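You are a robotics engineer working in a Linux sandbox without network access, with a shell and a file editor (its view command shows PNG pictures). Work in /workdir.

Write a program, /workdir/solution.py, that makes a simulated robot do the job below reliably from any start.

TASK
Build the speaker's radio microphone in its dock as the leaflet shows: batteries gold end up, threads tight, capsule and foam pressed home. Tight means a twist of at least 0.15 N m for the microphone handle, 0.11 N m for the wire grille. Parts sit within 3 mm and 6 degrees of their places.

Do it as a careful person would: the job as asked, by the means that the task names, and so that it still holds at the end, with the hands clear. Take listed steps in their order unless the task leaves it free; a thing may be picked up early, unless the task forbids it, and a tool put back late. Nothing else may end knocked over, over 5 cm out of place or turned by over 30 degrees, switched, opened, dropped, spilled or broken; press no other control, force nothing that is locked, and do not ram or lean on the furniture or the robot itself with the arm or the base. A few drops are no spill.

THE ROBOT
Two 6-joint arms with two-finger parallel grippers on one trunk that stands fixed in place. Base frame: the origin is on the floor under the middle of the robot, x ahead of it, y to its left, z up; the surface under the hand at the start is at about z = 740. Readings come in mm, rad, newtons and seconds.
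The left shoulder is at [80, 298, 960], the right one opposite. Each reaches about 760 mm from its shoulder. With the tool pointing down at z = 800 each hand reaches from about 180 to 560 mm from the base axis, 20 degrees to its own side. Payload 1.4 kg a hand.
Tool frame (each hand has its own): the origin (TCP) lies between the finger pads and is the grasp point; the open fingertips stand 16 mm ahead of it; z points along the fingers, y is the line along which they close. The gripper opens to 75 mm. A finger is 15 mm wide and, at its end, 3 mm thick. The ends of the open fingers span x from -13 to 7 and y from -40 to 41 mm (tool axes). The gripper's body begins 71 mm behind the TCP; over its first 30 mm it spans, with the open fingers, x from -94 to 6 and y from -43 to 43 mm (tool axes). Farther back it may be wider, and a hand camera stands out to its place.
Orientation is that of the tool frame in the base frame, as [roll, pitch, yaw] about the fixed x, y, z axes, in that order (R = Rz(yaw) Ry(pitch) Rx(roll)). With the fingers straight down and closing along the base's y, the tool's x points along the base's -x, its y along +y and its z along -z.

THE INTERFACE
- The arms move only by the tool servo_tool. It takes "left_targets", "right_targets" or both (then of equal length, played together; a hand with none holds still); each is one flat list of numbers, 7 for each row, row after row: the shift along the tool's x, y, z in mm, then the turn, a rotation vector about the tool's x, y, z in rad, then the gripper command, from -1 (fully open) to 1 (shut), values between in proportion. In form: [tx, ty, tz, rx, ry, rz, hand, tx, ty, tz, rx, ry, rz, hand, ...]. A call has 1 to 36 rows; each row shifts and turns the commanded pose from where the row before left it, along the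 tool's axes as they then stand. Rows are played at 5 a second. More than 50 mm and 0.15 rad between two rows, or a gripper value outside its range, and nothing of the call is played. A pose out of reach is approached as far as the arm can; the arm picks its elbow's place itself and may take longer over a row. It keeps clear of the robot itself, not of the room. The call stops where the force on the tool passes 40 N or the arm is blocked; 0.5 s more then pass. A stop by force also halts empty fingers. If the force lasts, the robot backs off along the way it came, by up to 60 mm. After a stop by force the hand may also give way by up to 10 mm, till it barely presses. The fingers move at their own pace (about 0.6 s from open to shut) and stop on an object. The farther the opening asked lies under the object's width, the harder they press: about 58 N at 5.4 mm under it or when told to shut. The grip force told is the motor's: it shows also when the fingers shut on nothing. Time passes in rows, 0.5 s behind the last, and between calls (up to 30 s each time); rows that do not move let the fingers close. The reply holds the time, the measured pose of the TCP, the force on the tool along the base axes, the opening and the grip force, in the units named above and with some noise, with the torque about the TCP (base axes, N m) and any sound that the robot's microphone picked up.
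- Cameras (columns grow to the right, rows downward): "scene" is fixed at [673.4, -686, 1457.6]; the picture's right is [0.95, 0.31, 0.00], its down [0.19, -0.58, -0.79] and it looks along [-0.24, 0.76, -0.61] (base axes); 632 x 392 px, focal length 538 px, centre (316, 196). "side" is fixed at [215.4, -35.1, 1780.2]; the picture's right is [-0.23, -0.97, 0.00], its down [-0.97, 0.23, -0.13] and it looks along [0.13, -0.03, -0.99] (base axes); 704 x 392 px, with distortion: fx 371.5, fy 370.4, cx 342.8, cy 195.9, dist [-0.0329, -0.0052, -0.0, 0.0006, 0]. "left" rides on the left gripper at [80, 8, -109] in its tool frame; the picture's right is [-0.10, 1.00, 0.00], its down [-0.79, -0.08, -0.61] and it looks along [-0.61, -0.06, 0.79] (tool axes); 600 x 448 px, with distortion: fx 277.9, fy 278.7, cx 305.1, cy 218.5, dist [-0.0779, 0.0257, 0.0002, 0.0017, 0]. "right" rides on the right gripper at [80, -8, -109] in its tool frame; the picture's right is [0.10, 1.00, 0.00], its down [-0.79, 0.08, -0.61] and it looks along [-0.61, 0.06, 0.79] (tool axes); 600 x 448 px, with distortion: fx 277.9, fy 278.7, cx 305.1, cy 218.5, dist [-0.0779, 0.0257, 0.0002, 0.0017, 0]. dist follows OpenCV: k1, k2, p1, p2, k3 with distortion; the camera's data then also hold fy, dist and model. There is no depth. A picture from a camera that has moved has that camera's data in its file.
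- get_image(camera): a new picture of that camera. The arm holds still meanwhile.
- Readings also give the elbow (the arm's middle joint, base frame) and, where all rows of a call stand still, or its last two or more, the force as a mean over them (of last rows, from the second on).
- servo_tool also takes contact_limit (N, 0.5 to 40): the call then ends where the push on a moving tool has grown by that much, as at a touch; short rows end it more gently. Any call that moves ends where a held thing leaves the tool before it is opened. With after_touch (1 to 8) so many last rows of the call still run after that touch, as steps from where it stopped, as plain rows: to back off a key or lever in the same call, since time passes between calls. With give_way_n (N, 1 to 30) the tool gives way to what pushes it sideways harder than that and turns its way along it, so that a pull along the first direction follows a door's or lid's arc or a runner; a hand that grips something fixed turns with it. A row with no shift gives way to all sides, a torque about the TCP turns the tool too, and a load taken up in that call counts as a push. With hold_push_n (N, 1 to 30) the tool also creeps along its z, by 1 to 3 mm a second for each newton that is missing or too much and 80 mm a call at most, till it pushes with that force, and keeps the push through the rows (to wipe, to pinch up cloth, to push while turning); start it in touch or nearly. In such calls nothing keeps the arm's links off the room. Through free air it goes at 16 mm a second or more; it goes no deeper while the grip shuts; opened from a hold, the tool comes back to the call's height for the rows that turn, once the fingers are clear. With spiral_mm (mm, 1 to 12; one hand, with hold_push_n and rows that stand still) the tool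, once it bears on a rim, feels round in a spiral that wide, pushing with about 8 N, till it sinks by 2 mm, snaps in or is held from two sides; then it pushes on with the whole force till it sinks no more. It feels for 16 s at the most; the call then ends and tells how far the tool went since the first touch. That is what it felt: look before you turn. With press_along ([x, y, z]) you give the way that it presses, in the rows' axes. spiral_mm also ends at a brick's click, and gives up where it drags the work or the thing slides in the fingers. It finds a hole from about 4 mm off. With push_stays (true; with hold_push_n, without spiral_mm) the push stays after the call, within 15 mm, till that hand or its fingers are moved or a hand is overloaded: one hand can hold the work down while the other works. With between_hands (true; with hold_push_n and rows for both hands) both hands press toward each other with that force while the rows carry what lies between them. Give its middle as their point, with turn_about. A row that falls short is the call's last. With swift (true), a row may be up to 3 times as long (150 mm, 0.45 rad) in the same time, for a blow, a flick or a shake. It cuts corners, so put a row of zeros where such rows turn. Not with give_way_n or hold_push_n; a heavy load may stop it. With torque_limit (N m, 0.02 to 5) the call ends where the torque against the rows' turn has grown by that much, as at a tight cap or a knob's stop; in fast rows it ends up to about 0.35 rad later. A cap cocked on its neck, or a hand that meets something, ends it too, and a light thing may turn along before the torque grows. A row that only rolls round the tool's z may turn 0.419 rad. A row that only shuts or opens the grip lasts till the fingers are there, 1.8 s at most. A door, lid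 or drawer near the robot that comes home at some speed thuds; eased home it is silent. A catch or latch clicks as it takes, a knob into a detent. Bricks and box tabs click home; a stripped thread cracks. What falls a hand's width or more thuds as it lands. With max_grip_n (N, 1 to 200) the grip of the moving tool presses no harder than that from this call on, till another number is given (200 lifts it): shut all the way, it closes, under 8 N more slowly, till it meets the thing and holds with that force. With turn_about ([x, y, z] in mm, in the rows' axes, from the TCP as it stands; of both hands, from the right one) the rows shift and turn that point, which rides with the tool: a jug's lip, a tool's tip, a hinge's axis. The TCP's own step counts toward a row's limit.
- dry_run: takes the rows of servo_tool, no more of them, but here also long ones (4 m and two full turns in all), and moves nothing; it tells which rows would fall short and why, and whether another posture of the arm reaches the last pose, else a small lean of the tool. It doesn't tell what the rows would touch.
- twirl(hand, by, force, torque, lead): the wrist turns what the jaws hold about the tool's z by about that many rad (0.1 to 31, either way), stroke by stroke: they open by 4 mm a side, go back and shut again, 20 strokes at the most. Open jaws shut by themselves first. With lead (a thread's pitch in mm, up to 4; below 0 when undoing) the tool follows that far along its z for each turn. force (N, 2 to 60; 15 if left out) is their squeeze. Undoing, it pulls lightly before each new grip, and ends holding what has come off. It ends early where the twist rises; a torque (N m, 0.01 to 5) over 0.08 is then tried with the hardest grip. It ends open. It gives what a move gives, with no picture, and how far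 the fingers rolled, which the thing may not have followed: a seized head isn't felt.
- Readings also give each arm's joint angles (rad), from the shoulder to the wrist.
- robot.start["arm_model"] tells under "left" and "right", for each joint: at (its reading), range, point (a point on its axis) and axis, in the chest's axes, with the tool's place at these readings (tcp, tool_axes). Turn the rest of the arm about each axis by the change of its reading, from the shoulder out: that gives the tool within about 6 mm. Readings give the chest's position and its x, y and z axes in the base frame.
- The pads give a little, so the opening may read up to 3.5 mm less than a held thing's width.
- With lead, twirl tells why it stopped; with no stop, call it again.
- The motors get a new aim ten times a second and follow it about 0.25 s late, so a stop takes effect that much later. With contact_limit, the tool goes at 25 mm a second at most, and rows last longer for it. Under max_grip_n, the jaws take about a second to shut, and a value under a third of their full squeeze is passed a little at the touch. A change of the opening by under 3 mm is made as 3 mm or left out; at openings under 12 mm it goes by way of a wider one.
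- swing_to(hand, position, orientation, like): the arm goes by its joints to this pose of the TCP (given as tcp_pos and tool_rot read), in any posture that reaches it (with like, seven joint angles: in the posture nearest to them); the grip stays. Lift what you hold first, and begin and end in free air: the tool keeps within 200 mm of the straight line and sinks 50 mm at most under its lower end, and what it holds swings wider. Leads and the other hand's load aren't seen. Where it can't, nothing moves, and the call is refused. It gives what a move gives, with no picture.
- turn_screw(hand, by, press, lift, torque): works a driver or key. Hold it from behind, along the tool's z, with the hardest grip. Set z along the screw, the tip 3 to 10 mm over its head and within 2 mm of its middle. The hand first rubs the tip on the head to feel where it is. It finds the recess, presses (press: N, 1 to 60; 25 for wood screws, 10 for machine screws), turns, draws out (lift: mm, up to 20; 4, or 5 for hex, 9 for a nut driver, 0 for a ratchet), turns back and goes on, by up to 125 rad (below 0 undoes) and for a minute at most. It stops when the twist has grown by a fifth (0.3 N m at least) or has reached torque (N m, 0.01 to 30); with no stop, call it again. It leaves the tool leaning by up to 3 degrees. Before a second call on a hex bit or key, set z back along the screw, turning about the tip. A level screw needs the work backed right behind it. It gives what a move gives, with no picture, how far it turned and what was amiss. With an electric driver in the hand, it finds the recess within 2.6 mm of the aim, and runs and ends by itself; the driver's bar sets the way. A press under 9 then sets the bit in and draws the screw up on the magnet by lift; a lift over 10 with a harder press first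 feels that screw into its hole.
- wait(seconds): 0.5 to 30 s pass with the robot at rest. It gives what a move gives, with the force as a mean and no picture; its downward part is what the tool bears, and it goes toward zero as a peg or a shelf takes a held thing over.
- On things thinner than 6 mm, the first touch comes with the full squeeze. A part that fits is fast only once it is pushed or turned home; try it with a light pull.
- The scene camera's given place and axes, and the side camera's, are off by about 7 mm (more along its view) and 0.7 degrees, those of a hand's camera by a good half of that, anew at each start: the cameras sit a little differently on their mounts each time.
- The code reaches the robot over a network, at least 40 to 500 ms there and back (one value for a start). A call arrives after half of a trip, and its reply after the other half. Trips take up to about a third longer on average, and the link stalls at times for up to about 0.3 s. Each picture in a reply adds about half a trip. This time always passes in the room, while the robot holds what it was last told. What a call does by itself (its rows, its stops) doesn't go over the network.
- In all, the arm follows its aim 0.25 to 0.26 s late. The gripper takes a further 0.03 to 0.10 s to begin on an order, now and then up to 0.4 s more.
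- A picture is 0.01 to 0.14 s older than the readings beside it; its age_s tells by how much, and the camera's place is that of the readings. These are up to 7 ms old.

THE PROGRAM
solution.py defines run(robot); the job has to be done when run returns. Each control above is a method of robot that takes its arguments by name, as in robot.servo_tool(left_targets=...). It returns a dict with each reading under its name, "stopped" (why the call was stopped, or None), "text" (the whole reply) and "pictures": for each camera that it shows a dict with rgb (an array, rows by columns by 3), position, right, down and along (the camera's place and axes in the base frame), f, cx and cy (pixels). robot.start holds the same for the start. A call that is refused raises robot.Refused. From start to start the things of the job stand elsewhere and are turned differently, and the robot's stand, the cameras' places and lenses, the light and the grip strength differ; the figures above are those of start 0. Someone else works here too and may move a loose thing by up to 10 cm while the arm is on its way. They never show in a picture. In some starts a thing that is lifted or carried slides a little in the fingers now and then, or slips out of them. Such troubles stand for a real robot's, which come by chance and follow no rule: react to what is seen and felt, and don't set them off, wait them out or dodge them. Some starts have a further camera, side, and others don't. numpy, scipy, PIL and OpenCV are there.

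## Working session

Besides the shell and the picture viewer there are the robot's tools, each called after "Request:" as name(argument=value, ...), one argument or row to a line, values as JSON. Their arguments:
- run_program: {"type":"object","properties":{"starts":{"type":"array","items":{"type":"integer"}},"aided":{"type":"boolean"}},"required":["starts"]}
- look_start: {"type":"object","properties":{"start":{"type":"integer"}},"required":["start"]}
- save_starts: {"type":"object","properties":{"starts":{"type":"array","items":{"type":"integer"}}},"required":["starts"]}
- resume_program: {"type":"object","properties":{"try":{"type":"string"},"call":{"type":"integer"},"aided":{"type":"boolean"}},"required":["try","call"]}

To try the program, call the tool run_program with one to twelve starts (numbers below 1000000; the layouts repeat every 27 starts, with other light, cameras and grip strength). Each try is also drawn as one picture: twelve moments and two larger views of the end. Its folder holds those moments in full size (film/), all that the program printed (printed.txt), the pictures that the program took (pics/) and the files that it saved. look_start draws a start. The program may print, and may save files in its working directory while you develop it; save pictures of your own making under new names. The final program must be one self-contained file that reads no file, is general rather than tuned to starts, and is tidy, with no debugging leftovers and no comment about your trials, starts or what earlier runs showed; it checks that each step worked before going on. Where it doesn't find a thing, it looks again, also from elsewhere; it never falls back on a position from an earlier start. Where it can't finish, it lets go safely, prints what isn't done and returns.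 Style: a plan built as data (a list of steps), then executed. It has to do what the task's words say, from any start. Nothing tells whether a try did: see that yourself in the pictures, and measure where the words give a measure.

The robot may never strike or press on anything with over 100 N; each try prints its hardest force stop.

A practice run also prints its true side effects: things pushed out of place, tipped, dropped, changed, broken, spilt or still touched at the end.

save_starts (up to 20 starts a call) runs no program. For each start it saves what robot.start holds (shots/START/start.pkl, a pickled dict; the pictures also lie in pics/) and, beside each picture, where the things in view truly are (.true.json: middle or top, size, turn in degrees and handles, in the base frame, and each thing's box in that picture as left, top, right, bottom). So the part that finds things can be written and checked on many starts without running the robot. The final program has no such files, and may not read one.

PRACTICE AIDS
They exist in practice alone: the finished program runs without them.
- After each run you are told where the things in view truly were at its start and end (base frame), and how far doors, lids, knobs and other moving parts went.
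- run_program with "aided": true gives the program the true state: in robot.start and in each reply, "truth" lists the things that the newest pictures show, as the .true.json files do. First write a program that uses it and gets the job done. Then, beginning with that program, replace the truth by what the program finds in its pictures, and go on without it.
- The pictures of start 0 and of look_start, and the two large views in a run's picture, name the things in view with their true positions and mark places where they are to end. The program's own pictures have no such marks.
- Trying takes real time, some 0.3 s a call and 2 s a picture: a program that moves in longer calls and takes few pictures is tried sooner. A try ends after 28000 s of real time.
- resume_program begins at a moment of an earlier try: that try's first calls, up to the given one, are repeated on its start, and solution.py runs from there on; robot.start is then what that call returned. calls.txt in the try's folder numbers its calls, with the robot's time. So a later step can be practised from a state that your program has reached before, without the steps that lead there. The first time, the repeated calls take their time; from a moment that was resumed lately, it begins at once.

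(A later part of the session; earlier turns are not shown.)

View /workdir/view/a.png

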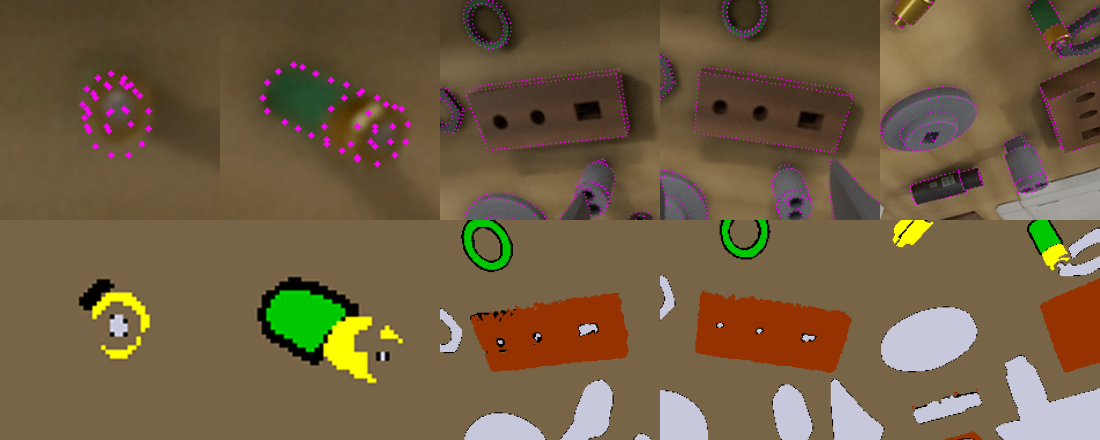

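```bash
cd /workdir && wc -l src/*.py && cat src/a_geo.py src/b_chain.py src/c_shapes.py src/d_picture.py
```

```text
    73 src/a_geo.py
    77 src/b_chain.py
   172 src/c_shapes.py
    98 src/d_picture.py
   275 src/e_belief.py
   169 src/f_arm.py
   187 src/g_cell.py
   301 src/h_finding.py
   263 src/i_planning.py
   187 src/j_handling.py
   216 src/k_mating.py
    87 src/l_job.py
  2105 total
from collections import namedtuple

import cv2
import numpy as np
from scipy.spatial.transform import Rotation

TABLE = 740.0
X, Y, Z = np.eye(3)


# ---------------------------------------------------------------- frames

def rot(v):
    return Rotation.from_rotvec(v).as_matrix()


def rotvec(R):
    return Rotation.from_matrix(R).as_rotvec()


def frame(p=(0, 0, 0), R=np.eye(3)):
    p, R = np.asarray(p, float), np.asarray(R, float)
    T = np.zeros(np.broadcast_shapes(p.shape[:-1], R.shape[:-2]) + (4, 4))
    T[..., :3, :3], T[..., :3, 3], T[..., 3, 3] = R, p, 1
    return T


def turn(axis, angle, about=np.zeros(3)):
    R = rot(np.asarray(angle, float)[..., None] * axis)
    return frame(about - R @ about, R)


def inv(T):
    R = np.swapaxes(T[..., :3, :3], -1, -2)
    return frame(-(R @ T[..., :3, 3:])[..., 0], R)


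def apply(T, P):
    P = np.asarray(P, float)
    if P.ndim == 1:
        return T[..., :3, :3] @ P + T[..., :3, 3]
    return P @ np.swapaxes(T[..., :3, :3], -1, -2) + T[..., None, :3, 3]


def norm(v):
    return np.linalg.norm(v, axis=-1)


def unit(v):
    return v / (norm(v)[..., None] + 1e-12)


def step(d):
    """The frame that a shift and a rotation vector make."""
    return frame(d[:3], rot(d[3:]))


def unstep(T):
    return np.r_[T[:3, 3], rotvec(T[:3, :3])]


def adjoint(T):
    """Carries a small step from the axes of T into the axes that T is given in."""
    R = T[:3, :3]
    return np.block([[R, np.cross(T[:3, 3], R.T).T], [np.zeros((3, 3)), R]])


def raised(T, by):
    return frame(np.asarray(by, float)[..., None] * Z) @ T


DOWN = turn(Y, np.pi)
SPINS = turn(Z, np.arange(24) * np.pi / 12)
# ---------------------------------------------------------------- arm kinematics

JOINTS = [0, 1, 3, 4, 5, 6]
STRAIGHT, LEAST_BEND = .24, .52


class Chain:
    """One arm: a swivel, three parallel hinges and a two-axis wrist."""

    def __init__(self, model, chest):
        self.at = np.array(model['at'])[JOINTS]
        self.axes = unit(np.array(model['axis'])[JOINTS])
        self.points = np.array(model['point'])[JOINTS] + chest
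        self.low, self.high = np.array(model['range'])[JOINTS].T
        self.low[2] = LEAST_BEND
        self.tool = frame(np.add(model['tcp'], chest), rot(rotvec(np.transpose(model['tool_axes']))))
        self.foot = self.points[0]
        self.wrist = self.points[4] + self.axes[4] * (self.axes[4] @ (self.points[5] - self.points[4]))
        self.plane = frame(self.foot, np.c_[np.cross(self.axes[1], Z), self.axes[1], Z])

    def links(self, q):
        T, out = np.eye(4), []
        for i in range(6):
            T = T @ turn(self.axes[i], q[..., i] - self.at[i], self.points[i])
            out.append(T)
        return out

    def fk(self, q):
        return self.links(q)[-1] @ self.tool

    def twists(self, q):
        """Each joint's motion as a small step in base axes, one column a joint."""
        L = self.links(q)
        return np.array([adjoint(L[i]) @ np.r_[np.cross(self.points[i], self.axes[i]), self.axes[i]]
                         for i in range(6)]).T

    def weight(self, q):
        """A rough gravity torque on each joint, N m."""
        L, P = self.links(q), self.points
        masses = [(1, (P[1] + P[2]) / 2, 1.5), (2, (P[2] + P[3]) / 2, 1.), (3, P[4], .45), (4, P[5], .4),
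                  (5, apply(self.tool, [-35, 0, -90]), .7)]
        tw = self.twists(q)
        torque = np.zeros(6)
        for link, centre, kg in masses:
            rise = (tw[:3] + np.cross(tw[3:].T, apply(L[link], centre)).T)[2]
            torque[:link + 1] -= kg * 9.81e-3 * rise[:link + 1]
        return torque

    def ik(self, T):
        """Joint angles for tool poses, elbow up; not a number where the wrist is out of reach."""
        to_plane = inv(self.plane)
        W = apply(to_plane @ T, apply(inv(self.tool), self.wrist))
        swivel = np.arctan2(W[..., 1], W[..., 0])
        a = self.axes @ self.plane[:3, :3]
        rest = np.c_[a[4], np.cross(a[5], a[4]), a[5]]
        R = (turn(Z, -swivel) @ to_plane @ T @ inv(self.tool) @ self.plane)[..., :3, :3]
        lean = np.arcsin(np.clip(a[5, 1], -1, 1))
        z = R @ a[5]
        side = np.arcsin(np.clip(z[..., 1], -1, 1))
        pitch = (np.arctan2(z[..., 0], z[..., 2]) - np.arctan2(a[5, 0], a[5, 2]) + np.pi) % (2 * np.pi) - np.pi
        yaw = (side - lean) * np.sign(np.cross(a[4], a[5])[1])
        spin = rest.T @ (turn(a[4], -yaw) @ turn(Y, -pitch))[..., :3, :3] @ R @ rest
        roll = np.arctan2(spin[..., 1, 0], spin[..., 0, 0])
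        shoulder, elbow, hinge, wrist = (complex(p[2], p[0]) for p in apply(to_plane, [*self.points[1:4], self.wrist]))
        goal = W[..., 2] + 1j * np.hypot(W[..., 0], W[..., 1]) - (wrist - hinge) * np.exp(1j * pitch) - shoulder
        upper, fore = elbow - shoulder, hinge - elbow
        with np.errstate(invalid='ignore'):
            bend = np.arccos((abs(goal) ** 2 - abs(upper) ** 2 - abs(fore) ** 2) / (2 * abs(upper) * abs(fore)))
        bend = bend - np.angle(fore / upper)
        lift = np.angle(goal * np.conj(upper + fore * np.exp(1j * bend)))
        q = self.at + np.stack([swivel * a[0, 2], lift, bend, pitch - lift - bend, yaw, roll], -1)
        middle = (self.low + self.high) / 2
        return (q - middle + np.pi) % (2 * np.pi) - np.pi + middle

    def room(self, q):
        """How far the joints are from their nearest stop, rad."""
        return np.nan_to_num(np.minimum(q - self.low, self.high - q).min(-1), nan=-1.)
# ---------------------------------------------------------------- shapes

OTHER, WOOD, GREY, YELLOW, GREEN, BROWN, BLACK = range(7)


class Convex:
    """A convex solid spanned by a stack of polygons. Each edge keeps the normals of its two faces."""

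    def __init__(self, rings, hollow=False):
        V = np.array(rings, float)
        W = np.roll(V, -1, 1)
        n = V.shape[1]
        side = unit(np.cross(W[1:] - V[:-1], V[1:] - W[:-1]))
        self.normals = np.vstack([side.reshape(-1, 3), -Z, Z])
        self.offsets = (self.normals * np.vstack([V[:-1].reshape(-1, 3), V[0, 0], V[-1, 0]])).sum(1)
        self.points = V.reshape(-1, 3)
        wall = -side if hollow else side
        faces = np.concatenate([np.tile(-Z, (1, n, 1)), wall, np.tile(Z, (1, n, 1))])
        groups = [(V, W, faces[:-1], faces[1:]), (V[:-1], V[1:], wall, np.roll(wall, 1, 1))]
        self.edges = np.concatenate([np.stack(g, 2).reshape(-1, 4, 3) for g in groups])
        low, high = self.points.min(0), self.points.max(0)
        self.middle, self.half, self.round = (low + high) / 2, (high - low) / 2, n > 4

    def span(self, eye, rays, margin):
        """The stretch of each ray that lies inside."""
        a, b = self.offsets + margin - self.normals @ eye, rays @ self.normals.T
        t = a / np.where(np.abs(b) < 1e-9, 1e-9, b)
        return np.maximum(np.where(b < 0, t, 0).max(1), 0), np.minimum(np.where(b >= 0, t, 1).min(1), 1)

    def gap(self, P):
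        """Distance to the enclosing cylinder or box."""
        d = np.abs(P - self.middle)
        if self.round:
            out = np.hypot(d[..., 0], d[..., 1]) - self.half[0]
        else:
            out = np.maximum(d[..., 0] - self.half[0], d[..., 1] - self.half[1])
        up = d[..., 2] - self.half[2]
        return np.hypot(np.maximum(out, 0), np.maximum(up, 0)) + np.minimum(np.maximum(out, up), 0)


def lathe(profile, n=40, x=0., hollow=False):
    a = (np.arange(n) + .5) * 2 * np.pi / n
    grow = 1 + (np.pi / n) ** 2 / 3 * (n > 6)
    return Convex([np.c_[x + grow * r * np.cos(a), grow * r * np.sin(a), np.full(n, z)] for r, z in profile], hollow)


def tube(r, z0, z1):
    return lathe([(r, z0), (r, z1)])


def bore(r, z0, z1, x=0.):
    return lathe([(r, z0), (r, z1)], 32, x, True)


def loft(levels, hollow=False):
    return Convex([[(x0, y0, z), (x1, y0, z), (x1, y1, z), (x0, y1, z)] for x0, x1, y0, y1, z in levels], hollow)


def block(w, d, z0, z1, x=0., hollow=False):
    return loft([(x - w / 2, x + w / 2, -d / 2, d / 2, z) for z in (z0, z1)], hollow)


def dome(r, z0, height):
    return [(max(r * np.cos(a), .3), z0 + height * np.sin(a)) for a in np.linspace(0, np.pi / 2, 9)]


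def rounded(r, z0, z1, fillet):
    """A cylinder with its upper edge rounded off."""
    arc = np.linspace(0, np.pi / 2, 4)
    return lathe([(r, z0), *zip(r - fillet * (1 - np.cos(arc)), z1 - fillet * (1 - np.sin(arc)))])


def stripe(r, z):
    """A change of colour round a wall."""
    edges = tube(r, z, z + 1).edges[:40].copy()
    edges[:, 2] = edges[:, 3]
    edges[:, 3] *= .5
    return edges


def sole(r):
    """A circle on the foot, which shows from below only."""
    edges = tube(r, 0, 1).edges[:40].copy()
    edges[:, 3] = .5 * edges[:, 2]
    return edges


class Shape:
    """Solids less holes, upright on the origin. It looks the same `folds` times in a turn; 0 is round.

    `unseen` solids show no dependable edges, and `vague` is the share by which its size may mislead.
    `paint` lists its colours from the foot up, each with the height at which it begins. A `ball` does not show its tilt.
    """

    def __init__(self, solids, holes=(), lines=(), folds=0, unseen=(), vague=.006, paint=((0, GREY),), ball=False):
        self.edges = np.concatenate([c.edges for c in (*solids, *holes)] + list(lines))
        solids = [*solids, *unseen]
        self.solids, self.holes, self.folds, self.vague, self.ball = solids, holes, folds, vague, ball
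        self.levels, self.colours = (np.array(column) for column in zip(*paint))
        self.sharp = (self.edges[:, 2] * self.edges[:, 3]).sum(1) < .8
        self.points = np.vstack([c.points for c in solids])
        self.middle = (self.points.min(0) + self.points.max(0)) / 2
        self.size = norm(self.points - self.middle).max()
        self.height, self.radius = self.points[:, 2].max(), norm(self.points[:, :2]).max()
        ring = turn(Z, np.arange(12) * np.pi / 6)[:, :3, 0]
        self.skin = np.vstack([c.middle + ring * c.half + t * c.half[2] * Z for c in solids
                               for t in np.linspace(-1, 1, int(c.half[2] / 12) + 2)])

    def gap(self, P):
        return np.min([c.gap(P) for c in self.solids], 0)

    def hides(self, eye, P, margin=-.05):
        rays, depth = P - eye, np.zeros(len(P))
        gaps = [h.span(eye, rays, -margin) for h in self.holes]
        for solid in self.solids:
            a, b = solid.span(eye, rays, margin)
            depth += np.maximum(b - a, 0)
            for c, d in gaps:
                depth -= np.maximum(np.minimum(b, d) - np.maximum(a, c), 0)
        return depth * norm(rays) > .3

    def colour(self, eye, P, up):
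        """The colour that the eye meets on its way to each point; on a ball it is a reflection, and goes by `up`."""
        spans = [solid.span(eye, P - eye, 0) for solid in self.solids]
        met = eye + np.min([np.where(a < b, a, 1) for a, b in spans], 0)[:, None] * (P - eye)
        heights = self.middle[2] + (met - self.middle) @ (up if self.ball else Z)
        return self.colours[np.searchsorted(self.levels[1:], heights)]

    def outline(self, eye, spacing):
        """Points on the edges that the eye sees, the edges' directions, and which of them are contours."""
        A, B, n1, n2 = self.edges.transpose(1, 0, 2)
        f1, f2 = ((eye - A) * n1).sum(1) > 0, ((eye - A) * n2).sum(1) > 0
        shown = (f1 != f2) | (self.sharp & f1)
        A, D, contour = A[shown], (B - A)[shown], (f1 != f2)[shown]
        run = np.r_[0, np.cumsum(norm(np.cross(D, unit(A - eye))))]
        s = np.arange(spacing / 2, run[-1], spacing)
        k = np.searchsorted(run, s) - 1
        P = A[k] + D[k] * ((s - run[k]) / (run[k + 1] - run[k]))[:, None]
        keep = ~self.hides(eye, P)
        return P[keep], unit(D[k[keep]]), contour[k[keep]]


def finger(side):
    levels = [(-94, 7, 3.6, 30, -71), (-64.96, 6.95, 3.64, 23.32, -50),
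              (-28.37, 6.58, .69, 7.53, -11.31), (-5.74, 6.6, -.04, 2.76, 15.2)]
    levels = [(x0, x1, *sorted((side * y0, side * y1)), z) for x0, x1, y0, y1, z in levels]
    return Shape([loft(levels[i:i + 2]) for i in range(3)], folds=1)


SHAPES = {
    'dock': Shape([lathe([(55.9, 0), (55.9, 11.1), (55.4, 13.2), (34, 17.7)], 56), lathe([(34, 17.7), (29.8, 29.7)])],
                  [block(24.3, 16.4, 8, 29.7, hollow=True)], folds=2),
    'barrel': Shape([block(23.2, 15.3, 0, 21.6), tube(18, 21.6, 66.6), tube(16.63, 66.6, 76.8)],
                    [bore(7.04, 40, 76.8, x) for x in (-7.98, 7.98)], folds=2),
    'battery': Shape([tube(6.71, 0, 48.6), tube(2.6, 48.6, 50)], lines=[stripe(6.71, 34.6)], vague=.02,
                     paint=[(0, OTHER), (.1, GREEN), (34.6, YELLOW), (48.4, OTHER)]),
    'handle': Shape([lathe([(18.45, 0), (19.05, 78.1)]), tube(15.05, 78.1, 104.6)],
                    [bore(5.9, 95, 104.6), bore(17.2, 0, 40)], vague=.01),
    'six-sided ring': Shape([lathe([(25.43, 0), (25.43, 8.1)], 6)], [bore(15.87, 0, 8.1)], folds=6, vague=.03),
    'channel ring': Shape([tube(19.87, 0, 7.7)], [bore(16.02, 0, 7.7)], vague=.01, paint=[(0, GREEN)]),
    'capsule': Shape([tube(5.83, 0, 8.2), rounded(11.24, 8.2, 30, .8), rounded(9.2, 30, 32.3, 1.2)], vague=.02,
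                     paint=[(0, YELLOW), (28.5, OTHER), (30.05, BLACK)]),
    'grille': Shape([lathe(dome(23.7, 28.6, 23.3), 32)], lines=[stripe(23.8, 26.7), sole(18), sole(15.6)], vague=.04,
                    unseen=[tube(18.8, 0, 12.6), lathe([(18, 12.6), (21.7, 18.7), (23.2, 24.6), (23.6, 28.6)], 32)],
                    paint=[(0, OTHER), (33, GREY)], ball=True),
    'foam': Shape([lathe([(29, 0), *dome(29.47, 22.9, 25)], 32)], vague=.03, paint=[(0, YELLOW)], ball=True),
    'cell holder': Shape([block(150, 59.9, 0, 25.4)], folds=2, paint=[(0, BROWN)]),
    'capsule holder': Shape([block(43.7, 43.7, 0, 15.5)], [bore(6.6, 5, 15.5)], folds=4, paint=[(0, BROWN)]),
}
SOCKET = Shape([], SHAPES['dock'].holes, folds=2, unseen=SHAPES['dock'].solids)
FINGERS = {side: finger(side) for side in (-1, 1)}
PALM = Shape([block(100, 86, -101, -71, -44), lathe([(30, -200), (30, -101)], 12, -44)], folds=1)
# ---------------------------------------------------------------- pictures

OPPONENT = np.array([[.4, .4, .4], [.85, -.85, 0], [.5, .5, -1]], np.float32)
WOOD_HUE = np.array([.22, .46])
LIKENESS = np.eye(7)
LIKENESS[[GREEN, GREY, YELLOW, YELLOW, BROWN], [OTHER, OTHER, OTHER, WOOD, WOOD]] = .8, .5, .5, .45, .3
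LIKENESS[BLACK, [OTHER, GREY, WOOD, BROWN]] = 1, 1, .6, .6


def classify(rgb, woods):
    """Each pixel's colour class, judged by log(red / green) and log(green / blue) against those of the table.

    `woods` collects the table's hue in this camera's pictures, and stands in where a picture does not show the table.
    """
    light = np.log(cv2.GaussianBlur(rgb.astype(np.float32), (0, 0), .8) + 8)
    hue, wood = light[..., :2] - light[..., 1:], WOOD_HUE
    for radius in (.25, .15, .1):
        near = hue[norm((hue - wood) * [1.5, 1]) < radius]
        wood = np.median(near, 0) if len(near) > 12000 else wood
    woods.append(wood)
    if len(woods) > 4 and norm(wood - np.median(woods, 0)) > .1:
        wood = np.median(woods, 0)
    a, b = np.moveaxis(hue - wood, -1, 0)
    return np.select([(a < -.42) & (b > -.1), (b > .3) & (a > -.3), (b < -.27) & (b > -.8) & (np.abs(a + .2) < .17),
                      (a - .3 * b > .11) & (b > -.35), (a - .3 * b > -.1) & (b > -.22)],
                     [GREEN, YELLOW, GREY, BROWN, WOOD], OTHER).astype(np.uint8)


class Picture:
    def __init__(self, data, woods):
        self.rgb = data['rgb']
        self.focal = np.array([data['f'], data.get('fy', data['f'])])
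        self.centre = np.array([data['cx'], data['cy']]) - .5
        self.lens = np.array(data.get('dist', np.zeros(5)), float)
        self.size = np.array(self.rgb.shape[1::-1])
        self.tones = cv2.GaussianBlur(self.rgb.astype(np.float32) @ OPPONENT.T, (0, 0), .7)
        self.classes, self.slants = classify(self.rgb, woods), None

    def pixel(self, P):
        depth = np.maximum(P[..., 2], 1.)
        x, y = P[..., 0] / depth, P[..., 1] / depth
        k1, k2, p1, p2, k3 = self.lens
        r = np.minimum(x * x + y * y, 3.)
        d = 1 + r * (k1 + r * (k2 + r * k3))
        return self.centre + self.focal * np.stack([x * d + 2 * p1 * x * y + p2 * (r + 2 * x * x),
                                                    y * d + 2 * p2 * x * y + p1 * (r + 2 * y * y)], -1)

    def ray(self, uv):
        P = np.concatenate([(uv - self.centre) / self.focal, np.ones_like(uv[..., :1])], -1)
        for _ in range(6):
            P[..., :2] += (uv - self.pixel(P)) / self.focal
        return P

    def inside(self, uv, rim=3):
        return ((uv > rim) & (uv < self.size - 1 - rim)).all(-1)

    def flow(self, M, P):
        """How the pixels of a thing's points move with a small step of that thing: points by 2 by 6."""
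        Q = apply(M, P)
        G = (self.pixel(Q[:, None] + .05 * M[:3, :3].T) - self.pixel(Q)[:, None]).transpose(0, 2, 1) / .05
        return np.concatenate([G, np.cross(P[:, None], G)], 2)

    @staticmethod
    def sample(image, uv):
        uv = uv.astype(np.float32)
        return cv2.remap(image, uv[..., 0], uv[..., 1], cv2.INTER_LINEAR, borderMode=cv2.BORDER_REPLICATE)

    def class_at(self, uv):
        u, v = np.moveaxis(np.clip(np.round(uv), 0, self.size - 1).astype(int), -1, 0)
        return self.classes[v, u]

    def find_edges(self, uv, normals, reach):
        """Along each normal, the offset of the most telling colour step, and its strength."""
        s = np.arange(-reach - 1.5, reach + 1.51, .5)
        line = uv[:, None] + s[:, None] * normals[:, None]
        along = (normals[:, ::-1] * [1, -1])[:, None]
        profile = sum(self.sample(self.tones, line + k * along) for k in (-1, 0, 1)) / 3
        g = norm(profile[:, 2:] - profile[:, :-2])
        peak = (g[:, 1:-1] >= g[:, :-2]) & (g[:, 1:-1] > g[:, 2:])
        merit = np.sqrt(g[:, 1:-1]) * peak * np.exp(-.5 * (s[2:-2] / (.6 * reach)) ** 2)
        i, k = np.arange(len(uv)), merit.argmax(1) + 1
        a, b, c = g[i, k - 1], g[i, k], g[i, k + 1]
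        return s[k + 1] + .25 * np.clip((a - c) / np.minimum(a - 2 * b + c, -1e-6), -1, 1), b * (merit.max(1) > 0)

    def match(self, uv, normals, reach):
        """How well an outline fits the picture's edges at each shift of up to `reach` pixels."""
        if self.slants is None:
            gx, gy = (cv2.Sobel(self.tones, -1, *order, scale=.125) for order in ((1, 0), (0, 1)))
            xx, xy, yy = (gx * gx).sum(2), (gx * gy).sum(2), (gy * gy).sum(2)
            total = xx + yy + 1e-6
            shares = [(np.cos(a) ** 2 * xx + np.sin(2 * a) * xy + np.sin(a) ** 2 * yy) / total
                      for a in np.arange(12) * np.pi / 12]
            self.slants = np.array([cv2.GaussianBlur((share ** 4 * np.sqrt(total / (total + 36))).astype(np.float32),
                                                     (0, 0), .8) for share in shares])
        slant = np.round(np.arctan2(normals[:, 1], normals[:, 0]) * 12 / np.pi).astype(int) % 12
        s = np.arange(-reach, reach + 1)
        u, v = (np.clip(np.round(uv[:, [i]]).astype(int) + s, 0, self.size[i] - 1) for i in (0, 1))
        return self.slants[slant[:, None, None], v[:, :, None], u[:, None, :]].mean(0)
```

```bash
cd /workdir && cat src/e_belief.py src/f_arm.py
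```

```text
# ---------------------------------------------------------------- what is where

class Belief:
    """One Kalman filter over the arms' reading errors, the cameras' mounts and the poses of all things."""

    def __init__(self):
        self.cov, self.members = np.zeros((0, 0)), []

    def enrol(self, member, count):
        self.cov = np.pad(self.cov, (0, count))
        self.members.append(member)
        return slice(len(self.cov) - count, len(self.cov))

    def snapshot(self):
        return self.cov.copy(), [dict(vars(member)) for member in self.members]

    def restore(self, snapshot):
        self.cov = snapshot[0].copy()
        for member, fields in zip(self.members, snapshot[1]):
            vars(member).update(fields)

    def relation(self, thing, other):
        """How a change of the state steps the thing, in its own axes, against the other."""
        J = thing.jacobian() - (other.jacobian() if other else 0)
        return adjoint(inv(thing.world())) @ J

    def doubt(self, thing, other):
        H = self.relation(thing, other)
        return H @ self.cov @ H.T

    def fuse(self, H, information, pull):
        PH = self.cov @ H.T
        gain = PH @ np.linalg.inv(np.eye(len(H)) + information @ H @ PH)
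        self.cov = self.cov - gain @ information @ PH.T
        self.cov = (self.cov + self.cov.T) / 2
        for member in self.members:
            member.correct(gain @ pull)


class Thing:
    """A rigid thing with a pose on its parent: a hand, another thing, or None for the room."""

    def __init__(self, belief, name, shape=None, pose=None, parent=None):
        self.belief, self.name, self.shape, self.pose, self.parent = belief, name, shape, pose, parent
        self.slot = belief.enrol(self, 6)
        self.seat, self.turned, self.snapped, self.done, self.sighted = None, 0., False, False, False
        self.stops = []

    @property
    def stacked(self):
        return isinstance(self.parent, Thing)

    @property
    def held(self):
        return self.parent is not None and not self.stacked

    @property
    def known(self):
        return self.pose is not None and (not self.stacked or self.parent.known)

    def world(self):
        return self.parent.world() @ self.pose if self.parent else self.pose

    def middle(self):
        return apply(self.world(), self.shape.middle)

    def jacobian(self):
        J = self.parent.jacobian() if self.parent else np.zeros((6, len(self.belief.cov)))
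        J[:, self.slot] += adjoint(self.world())
        return J

    def correct(self, change):
        if self.pose is not None:
            self.pose = self.pose @ step(change[self.slot])

    def put(self, parent, pose, sigma, axes=None):
        self.parent, self.pose, self.sighted = parent, pose, False
        self.belief.cov[self.slot] = self.belief.cov[:, self.slot] = 0
        self.loosen(self.spread(sigma, axes))

    def spread(self, sigma, axes=None):
        """The covariance of shifts and turns about `axes`, a frame on the parent; by default the thing's own."""
        A = np.eye(6) if axes is None else adjoint(inv(self.pose) @ axes)
        return A * np.square(sigma) @ A.T

    def loosen(self, spread):
        self.belief.cov[self.slot, self.slot] += spread

    def play(self):
        """How the thing may have shifted unnoticed: pushed over the table, or slid in the fingers."""
        if self.parent is None:
            return self.spread([3, 3, 0, 0, 0, .06], frame(self.middle()))
        if self.stacked:
            return self.spread([.3, .3, .5, .005, .005, .1])
        up = self.parent.world()[2]
        return (self.spread(np.r_[1.5, 0, 1.5, np.multiply([.01, .08, .02], not self.shape.ball)], frame())
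                + self.spread([0, 0, 2.5, 0, 0, 0], turn(Y, np.arctan2(up[0], up[2]))))

    def lay(self, pose, spread, twist):
        """Takes the thing to rest on the table near that pose."""
        lean = .003 + .2 * abs(pose[2, 2]) * norm(pose[:2, 2])
        self.put(None, pose, [spread, spread, .2, lean, lean, twist], frame(apply(pose, self.shape.middle)))
        self.loosen(self.spread([0, 0, 0, 0, 0, .3 * (abs(pose[2, 2]) < .5)]))


Outline = namedtuple('Outline', 'points pixels normals flow contour share')
Fit = namedtuple('Fit', 'step information pull score share count')


class View:
    """A picture from a hand's camera, laid over the belief."""

    def __init__(self, picture, camera, bodies):
        self.picture, self.camera, self.bodies, self.belief = picture, camera, bodies, camera.belief
        self.reading, self.seen = camera.parent.reading, {}

    def placed(self, thing):
        return inv(self.camera.world()) @ thing.world()

    def blockers(self, shape, M, own=None):
        """The other bodies that may stand in the line of sight to a shape."""
        to_camera, middle, found = inv(self.camera.world()), apply(M, shape.middle), []
        for body in self.bodies:
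            if body is not own and body.known:
                B = to_camera @ body.world()
                c = apply(B, body.shape.middle)
                t = np.clip(c @ middle / (middle @ middle), 0, 1)
                if norm(c - t * middle) < body.shape.size + t * shape.size + 10:
                    found.append((body.shape, inv(B)))
        return found

    def setting(self, thing):
        M = self.placed(thing)
        return thing.shape, M, self.blockers(thing.shape, M, thing)

    def hidden(self, P, blockers):
        out = np.zeros(len(P), bool)
        for shape, M in blockers:
            out |= shape.hides(M[:3, 3], apply(M, P), 1.)
        return out

    def outline(self, shape, M, blockers, spacing=2.5):
        pic, middle = self.picture, apply(M, shape.middle)
        if middle[2] < 50 or not pic.inside(pic.pixel(middle), -shape.size * pic.focal[0] / middle[2]):
            return None
        P, D, contour = shape.outline(inv(M)[:3, 3], spacing * middle[2] / pic.focal[0])
        if shape in FINGERS.values():
            keep = contour & (P[:, 2] > -38) & ((np.abs(D[:, 2]) > .1) | (P[:, 2] > 0))
            P, D, contour = P[keep], D[keep], contour[keep]
        uv = pic.pixel(apply(M, P))
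        keep = pic.inside(uv) & ~self.hidden(apply(M, P), blockers)
        if keep.sum() < 8:
            return None
        P, D, uv = P[keep], D[keep], uv[keep]
        normals = unit(pic.pixel(apply(M, P + .1 * D)) - uv)[:, ::-1] * [-1, 1]
        flow = (pic.flow(M, P) * normals[:, :, None]).sum(1)
        flow[:, 5] *= shape.folds > 0
        return Outline(P, uv, normals, flow, contour[keep], keep.mean())

    def search(self, pixels, normals, doubt):
        """The likeliest shift of an outline whose place in the picture has that covariance."""
        reach = int(min(3.5 * np.sqrt(np.linalg.eigvalsh(doubt)[1]) + 2, 60))
        shifts = np.stack(np.meshgrid(*[np.arange(-reach, reach + 1)] * 2), -1)
        distance = (shifts @ np.linalg.inv(doubt + np.eye(2)) * shifts).sum(-1)
        score = self.picture.match(pixels, normals, reach) * (1 - np.minimum(distance, 100) / 100)
        return shifts.reshape(-1, 2)[score.argmax()].astype(float), score.max()

    def align(self, things):
        """Turns a camera that is still poorly known till all outlines fit at once."""
        things = [t for t in things if t.known and self.outline(*self.setting(t), 8)]
        if len(things) < 2:
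            return
        anchor = min(things, key=lambda t: np.trace(self.belief.doubt(t, self.camera)[3:5, 3:5]))
        M = self.placed(anchor)
        G = self.picture.flow(M, anchor.shape.middle[None])[0]
        doubt = G @ self.belief.doubt(anchor, self.camera) @ G.T
        if np.trace(doubt) < 2 * 4 ** 2:
            return
        best, best_score, settings = None, 0, [self.setting(t) for t in things]
        for roll in np.radians(np.arange(-8, 8.1, 2)):
            C = turn(Z, roll)
            for wide in (doubt, 9 * np.eye(2)):
                lines = [o for o in (self.outline(shape, C @ M, blockers, 7) for shape, M, blockers in settings) if o]
                if not lines:
                    break
                pixels = np.vstack([o.pixels for o in lines])
                shift, score = self.search(pixels, np.vstack([o.normals for o in lines]), wide)
                a, b = unit(self.picture.ray(pixels.mean(0) + np.array([0 * shift, shift])))
                C = frame(R=rot(np.cross(a, b))) @ C
            if lines and score > best_score:
                best, best_score = C, score
        if best_score > .2:
            goals = [self.picture.pixel(apply(best @ self.placed(t), t.shape.middle)) for t in things]
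            for thing, goal in zip(things, goals):
                self.pin(thing, goal, 6)

    def pin(self, thing, pixel, sigma):
        """Fuses where in the picture the middle of a thing is."""
        M, middle = self.placed(thing), thing.shape.middle
        H = self.picture.flow(M, middle[None])[0] @ self.belief.relation(thing, self.camera)
        self.belief.fuse(H, np.eye(2) / sigma ** 2, (pixel - self.picture.pixel(apply(M, middle))) / sigma ** 2)

    def colouring(self, shape, M, blockers, pixels):
        """The share of a shape's picture, within those outline pixels, that has the right colour."""
        uv = np.stack(np.meshgrid(*np.linspace(pixels.min(0), pixels.max(0), 18).T), -1).reshape(-1, 2)
        rays, depth, eye = self.picture.ray(uv), apply(M, shape.middle)[2], inv(M)[:3, 3]
        P = apply(inv(M), rays * (depth + 3 * shape.size))
        wanted = shape.colour(eye, P, (self.camera.world() @ M)[2, :3])
        shown = shape.hides(eye, P, -.8) & ~self.hidden(rays * (depth - shape.size / 2), blockers) & (wanted != OTHER)
        return (LIKENESS[wanted, self.picture.class_at(uv)][shown].sum() + 2) / (shown.sum() + 3)

    def fit(self, thing, play=0.):
        """Fits the thing's edges to the picture, from where the belief has it."""
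        doubt = self.belief.doubt(thing, self.camera) + play
        return self.fit_shape(*self.setting(thing), doubt, by_colour=not thing.held)

    def fit_shape(self, shape, M, blockers, S, by_colour=True):
        """Fits a shape that stands at M before the camera, give or take the covariance S."""
        line = self.outline(shape, M, blockers)
        if line is None:
            return None
        G = self.picture.flow(M, line.points.mean(0)[None])[0]
        doubt, d = G @ S @ G.T, np.zeros(6)
        if np.trace(doubt) > 2:
            d = S @ G.T @ np.linalg.solve(doubt + .1 * np.eye(2), self.search(line.pixels, line.normals, doubt)[0])
        unsure = np.sqrt((line.flow @ S * line.flow).sum(1).max())
        for reach in (5, 4, 3, 3, 2, 2)[0 if unsure > 2 else 3:]:
            line = self.outline(shape, M @ step(d), blockers)
            if line is None:
                return None
            offset, strength = self.picture.find_edges(line.pixels, line.normals, reach)
            goal = offset + line.flow @ d
            for _ in range(3):
                miss = goal - line.flow @ d
                weight = 4 * strength ** 2 / (strength ** 2 + 25) / (1 + (miss / (.2 * reach)) ** 2)
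                information, pull = line.flow.T * weight @ line.flow, line.flow.T @ (weight * goal)
                d = S @ np.linalg.solve(np.eye(6) + information @ S, pull)
        hits = (np.abs(goal - line.flow @ d) < .8) * strength ** 2 / (strength ** 2 + 16)
        colour = self.colouring(shape, M @ step(d), blockers, line.pixels) if by_colour else 1
        score = np.average(hits, weights=1. + 2 * line.contour) * min(colour / .65, 1)
        return Fit(d, information, pull, score, line.share, len(hits))

    def adopt(self, thing, fit):
        """Fuses a fit, allowing for the errors that all edges of a thing share."""
        M = self.placed(thing)
        middle = apply(M, thing.shape.middle)
        mm = .12 * norm(middle) / self.picture.focal[0]
        angle = mm / min(thing.shape.size, 1.5 * thing.shape.radius)
        sight = M[:3, :3].T @ unit(middle)
        shared = np.diag([mm] * 3 + [angle] * 3) ** 2
        shared[:3, :3] += np.outer(sight, sight) * ((1.5 * angle + thing.shape.vague) * norm(middle)) ** 2
        A = adjoint(frame(thing.shape.middle))
        soften = np.linalg.inv(np.eye(6) + fit.information @ A @ shared @ A.T)
        self.belief.fuse(self.belief.relation(thing, self.camera), soften @ fit.information, soften @ fit.pull)

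    def track(self, thing):
        """Fuses the thing's place in this picture if it is recognised, even if it has shifted a little.

        A load looks the same in every picture, so it is news only the first time and when it has slid.
        """
        fit, news = self.fit(thing), not (thing.held and thing.sighted)
        if fit and fit.score < .75:
            shifted = self.fit(thing, thing.play())
            if shifted and shifted.score > max(fit.score + .12, .5):
                thing.loosen(thing.play())
                fit, news = shifted, True
        if news and fit and fit.score > .45 and fit.count > 20:
            self.adopt(thing, fit)
            thing.sighted = True
        self.seen[thing] = fit

    def shows(self, thing, share=.5):
        """Tells whether enough of the thing lay in sight to judge it by."""
        fit = self.seen.get(thing)
        return bool(fit) and fit.count > 20 and fit.share > share
# ---------------------------------------------------------------- an arm and its hand

MOUNTS = {'left': frame([80.2, 8., -109.4], rot([-.4963, -.5472, 1.6014])),
          'right': frame([80.2, -7.9, -108.4], rot([-.5334, -.4836, 1.4152]))}
FULL_OPENING = 75.
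WEIGHTS = {'dock': 8.9, 'handle': 1.2}
DEAD_BAND = np.array([3, 13, 4, 2, 3.5, 4.5]) * 1e-3
STIFFNESS = np.array([80, 80, 80, 10, 10, 10])
OFFSET_DOUBT = np.array([12, 15, 15, 60, 25, 45]) * 1e-3
SAG, SAG_DOUBT = np.array([0, 1, 1, 8, 8, 0]) * 1e-3, np.array([0, 2, 3, 6, 6, 6]) * 1e-3
SLOP = np.array([1.8, 1, 1, 1.5, 1.5, 2]) * 1e-3
LEANS = frame(R=rot([size * axis for size in (0, .015, .03, .06, .1, .15, .22, .3)
                     for axis in (*turn(Z, np.arange(8) * np.pi / 4)[:, :3, 0], Z, -Z)]))


class Setback(Exception):
    """An attempt failed in a way that another attempt may mend."""


def hand_balls(opening):
    """Spheres that fill the hand, in tool axes: x, y, z, radius."""
    balls = [(x, y, -86, 16) for x in (-79, -56, -32, -9) for y in (-28, 0, 28)]
    balls += [(-44, 0, -120, 31), (-44, 0, -160, 34), (86, 0, -117, 24)] + [(x, 0, -120, 8) for x in (5, 25, 45)]
    for z, back, inner, r in ((13.7, -5.7, 0, 1.5), (7, -12, .2, 2.1), (-1, -19, .4, 2.7), (-11, -28, .7, 3.5),
                              (-22, -39, 1.5, 5), (-35, -51, 2.5, 7), (-50, -70, 3.6, 10), (-63, -94, 3.6, 13)):
        for x in np.linspace(back + r, 6.7 - r, 2 if z > 10 else 3 if z > -5 else 4):
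            balls += [(x, side * (opening / 2 + inner + r), z, r) for side in (-1, 1)]
    return np.array(balls, float)


class Arm:
    """Joint angles `q` here are the links' true angles; `reading` is what the motors tell."""

    def __init__(self, name, start, belief):
        self.name, self.belief, self.side = name, belief, 1 if name == 'left' else -1
        self.chain = Chain(start['arm_model'][name], start['chest position'])
        self.base = Thing(belief, 'base')
        self.base.put(None, frame(self.chain.foot), [12, 10, 6, .008, .012, .002])
        self.slot = belief.enrol(self, 18)
        belief.cov[self.slot, self.slot] = np.diag(np.r_[OFFSET_DOUBT, SAG_DOUBT, SLOP] ** 2)
        self.errors, self.usual_weight = np.r_[np.zeros(6), SAG, np.zeros(6)], self.chain.weight(self.chain.at)
        self.camera = Thing(belief, 'camera')
        self.camera.put(self, MOUNTS[name], [2.5, 2.5, 4.5, .005, .005, .005])
        self.fingers = {side: Thing(belief, 'finger', shape, frame(), self) for side, shape in FINGERS.items()}
        self.palm = Thing(belief, 'palm', PALM, frame(), self)
        self.reading, self.camera_offsets, self.woods = self.chain.at, [], []
        self.load, self.grip, self.opening = None, None, FULL_OPENING
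        self.read(start)
        self.has_crept(start['pictures'][name])
        self.aim, self.lag, self.droop, self.adrift = self.reading, np.zeros(6), np.zeros(6), False

    def read(self, reply):
        name = self.name
        self.width, self.force = reply[name + '_gripper_width'], np.array(reply[name + '_force'])
        self.twist = reply[name + '_ft_torque'][2]
        self.told = frame(reply[name + '_tcp_pos'], Rotation.from_euler('xyz', reply[name + '_tool_rot']).as_matrix())
        for side, thing in self.fingers.items():
            thing.pose = frame([0, side * self.width / 2, 0])
        joints, finer = np.array(reply[name + '_joint angles'])[JOINTS], self.chain.ik(self.told)
        self.moved_to(finer if np.abs(finer - joints).max() < .01 else joints)

    def holds(self):
        """Tells whether the fingers stand about as far apart as what they were shut on is wide."""
        return -self.grip.give < self.width - self.grip.width < 5

    def miss(self, goal):
        """How far the hand is off a goal, mm; with a load it is the foot of that which counts, and less so its height."""
        if self.load:
            return norm(unstep(inv(goal @ self.load.pose) @ self.load.world()) * [1, 1, .4, 45, 45, 25])
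        return norm(unstep(inv(goal) @ self.pose) * [1, 1, 1, 60, 60, 40])

    def has_crept(self, data):
        """Tells from the camera's place whether the arm has crept since the last reading."""
        axes = rot(rotvec(np.transpose([data['right'], data['down'], data['along']])))
        told = frame(data['position'], axes) @ inv(MOUNTS[self.name])
        self.camera_offsets.append((told - self.told)[:3, 3])
        told = frame(-np.median(self.camera_offsets, 0)) @ told
        return norm(unstep(inv(self.told) @ told) * [1, 1, 1, 150, 150, 150]) > 1.3

    def moved_to(self, reading):
        """The slop in the joints is drawn anew, the more so the farther they went."""
        keep, slop = np.ones(len(self.belief.cov)), np.arange(self.slot.stop - 6, self.slot.stop)
        moved = np.abs(reading - self.reading).max()
        keep[slop] = np.exp(-moved / .4 - min(moved / .05, .15))
        self.errors = self.errors * keep[self.slot]
        self.belief.cov *= np.outer(keep, keep)
        self.belief.cov[slop, slop] += (1 - keep[slop] ** 2) * SLOP ** 2
        self.reading, self.weight = reading, self.chain.weight(reading) - self.usual_weight
        self.correct(np.zeros(len(keep)))

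    def error(self, weight):
        return self.errors[:6] + self.errors[6:12] * weight + self.errors[12:]

    def correct(self, change):
        self.errors = self.errors + change[self.slot]
        self.q = self.reading + self.error(self.weight)
        self.stand = self.base.pose @ frame(-self.chain.foot)
        self.pose, self.twists = self.fk(self.q), adjoint(self.stand) @ self.chain.twists(self.q)

    def world(self):
        return self.pose

    def jacobian(self):
        J = self.base.jacobian()
        J[:, self.slot] = np.c_[self.twists, self.twists * self.weight, self.twists]
        return J

    def fk(self, q):
        return self.stand @ self.chain.fk(q)

    def ik(self, T):
        return self.chain.ik(inv(self.stand) @ T)

    def room(self, q):
        return self.chain.room(q - self.errors[:6])

    def reach(self, T):
        """The joint angles for a tool pose, which is leant a little if it lies just out of reach."""
        q = self.ik(frame(T[:3, 3]) @ LEANS @ frame(R=T[:3, :3]))
        fine = self.room(q) > .005
        if not fine.any():
            raise Setback(f'the {self.name} hand does not reach')
        return q[fine.argmax()]

    def balls(self, q, opening):
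        """Centres of the spheres that fill the hand and the links, and their radii."""
        chain, hand = self.chain, hand_balls(opening)
        L, P = [self.stand @ T for T in chain.links(q)], chain.points
        limbs = [(3, chain.wrist + 62 * chain.axes[4], 42), (3, P[3], 52)]
        limbs += [(2, P[2] + t * (P[3] - P[2]), 42) for t in (0, .25, .5, .75)]
        limbs += [(1, P[1] + t * (P[2] - P[1]), 42) for t in (-.15, .1, .35, .6)]
        centres = np.concatenate([apply(L[5] @ chain.tool, hand[:, :3]),
                                  np.stack([apply(L[k], c) for k, c, _ in limbs], -2)], -2)
        return centres, np.r_[hand[:, 3], [r for _, _, r in limbs]]

    def load_points(self):
        return apply(self.load.pose, self.load.shape.skin) if self.load else None

    def strain(self, q, push):
        """How far the aims must lie off the joints to bear the load and to push with that force, N."""
        tool = self.chain.fk(q)
        pose, middle = (tool @ self.load.pose, self.load.shape.middle) if self.load else (tool, np.zeros(3))
        lift = WEIGHTS.get(self.load and self.load.name, 0) * Z
        wrench = np.r_[lift + push, np.cross(apply(pose, middle), lift) + np.cross(pose[:3, 3], push)]
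        return self.chain.twists(q).T @ wrench / 1000 / STIFFNESS

    def aims(self, path, pace=1., push=0.):
        """The motors' aims, row by row, along a path of joint angles, with friction and droop allowed for.

        `push` is a force downward, or a force vector for each point of the path. The straighter the elbow, the
        longer the arm creeps on, so the last aim is held for that long.
        """
        out, at, lag = [], self.reading, self.lag
        pushes = np.broadcast_to(push if np.ndim(push) else -push * Z, (len(path), 3))
        for q, push in zip(path, pushes):
            goal = q - self.error(self.chain.weight(q) - self.usual_weight)
            lag = np.where(np.abs(goal - at) > .0025, DEAD_BAND * np.sign(goal - at), lag)
            first, last = out[-1] if out else self.aim, goal + lag + self.droop + self.strain(goal, push)
            T = self.chain.fk(np.linspace(first, last, 9))
            shift = norm(np.diff(T[:, :3, 3], axis=0)).max() * 8
            angle = norm(rotvec((inv(T[:-1]) @ T[1:])[:, :3, :3])).max() * 8
            out += list(np.linspace(first, last, int(max(shift / 40, angle / .135) / pace) + 2)[1:])
            at = goal
        creep = int(min(1.2 / (at[2] - STRAIGHT) ** 2 - .8, 12))
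        return np.array(out + out[-1:] * creep), lag

    def rows(self, poses):
        grip = float(np.clip(1 - 2 * self.opening / FULL_OPENING, -1, 1))
        return [[*map(float, unstep(inv(a) @ b)), grip] for a, b in zip(poses, poses[1:])]
```

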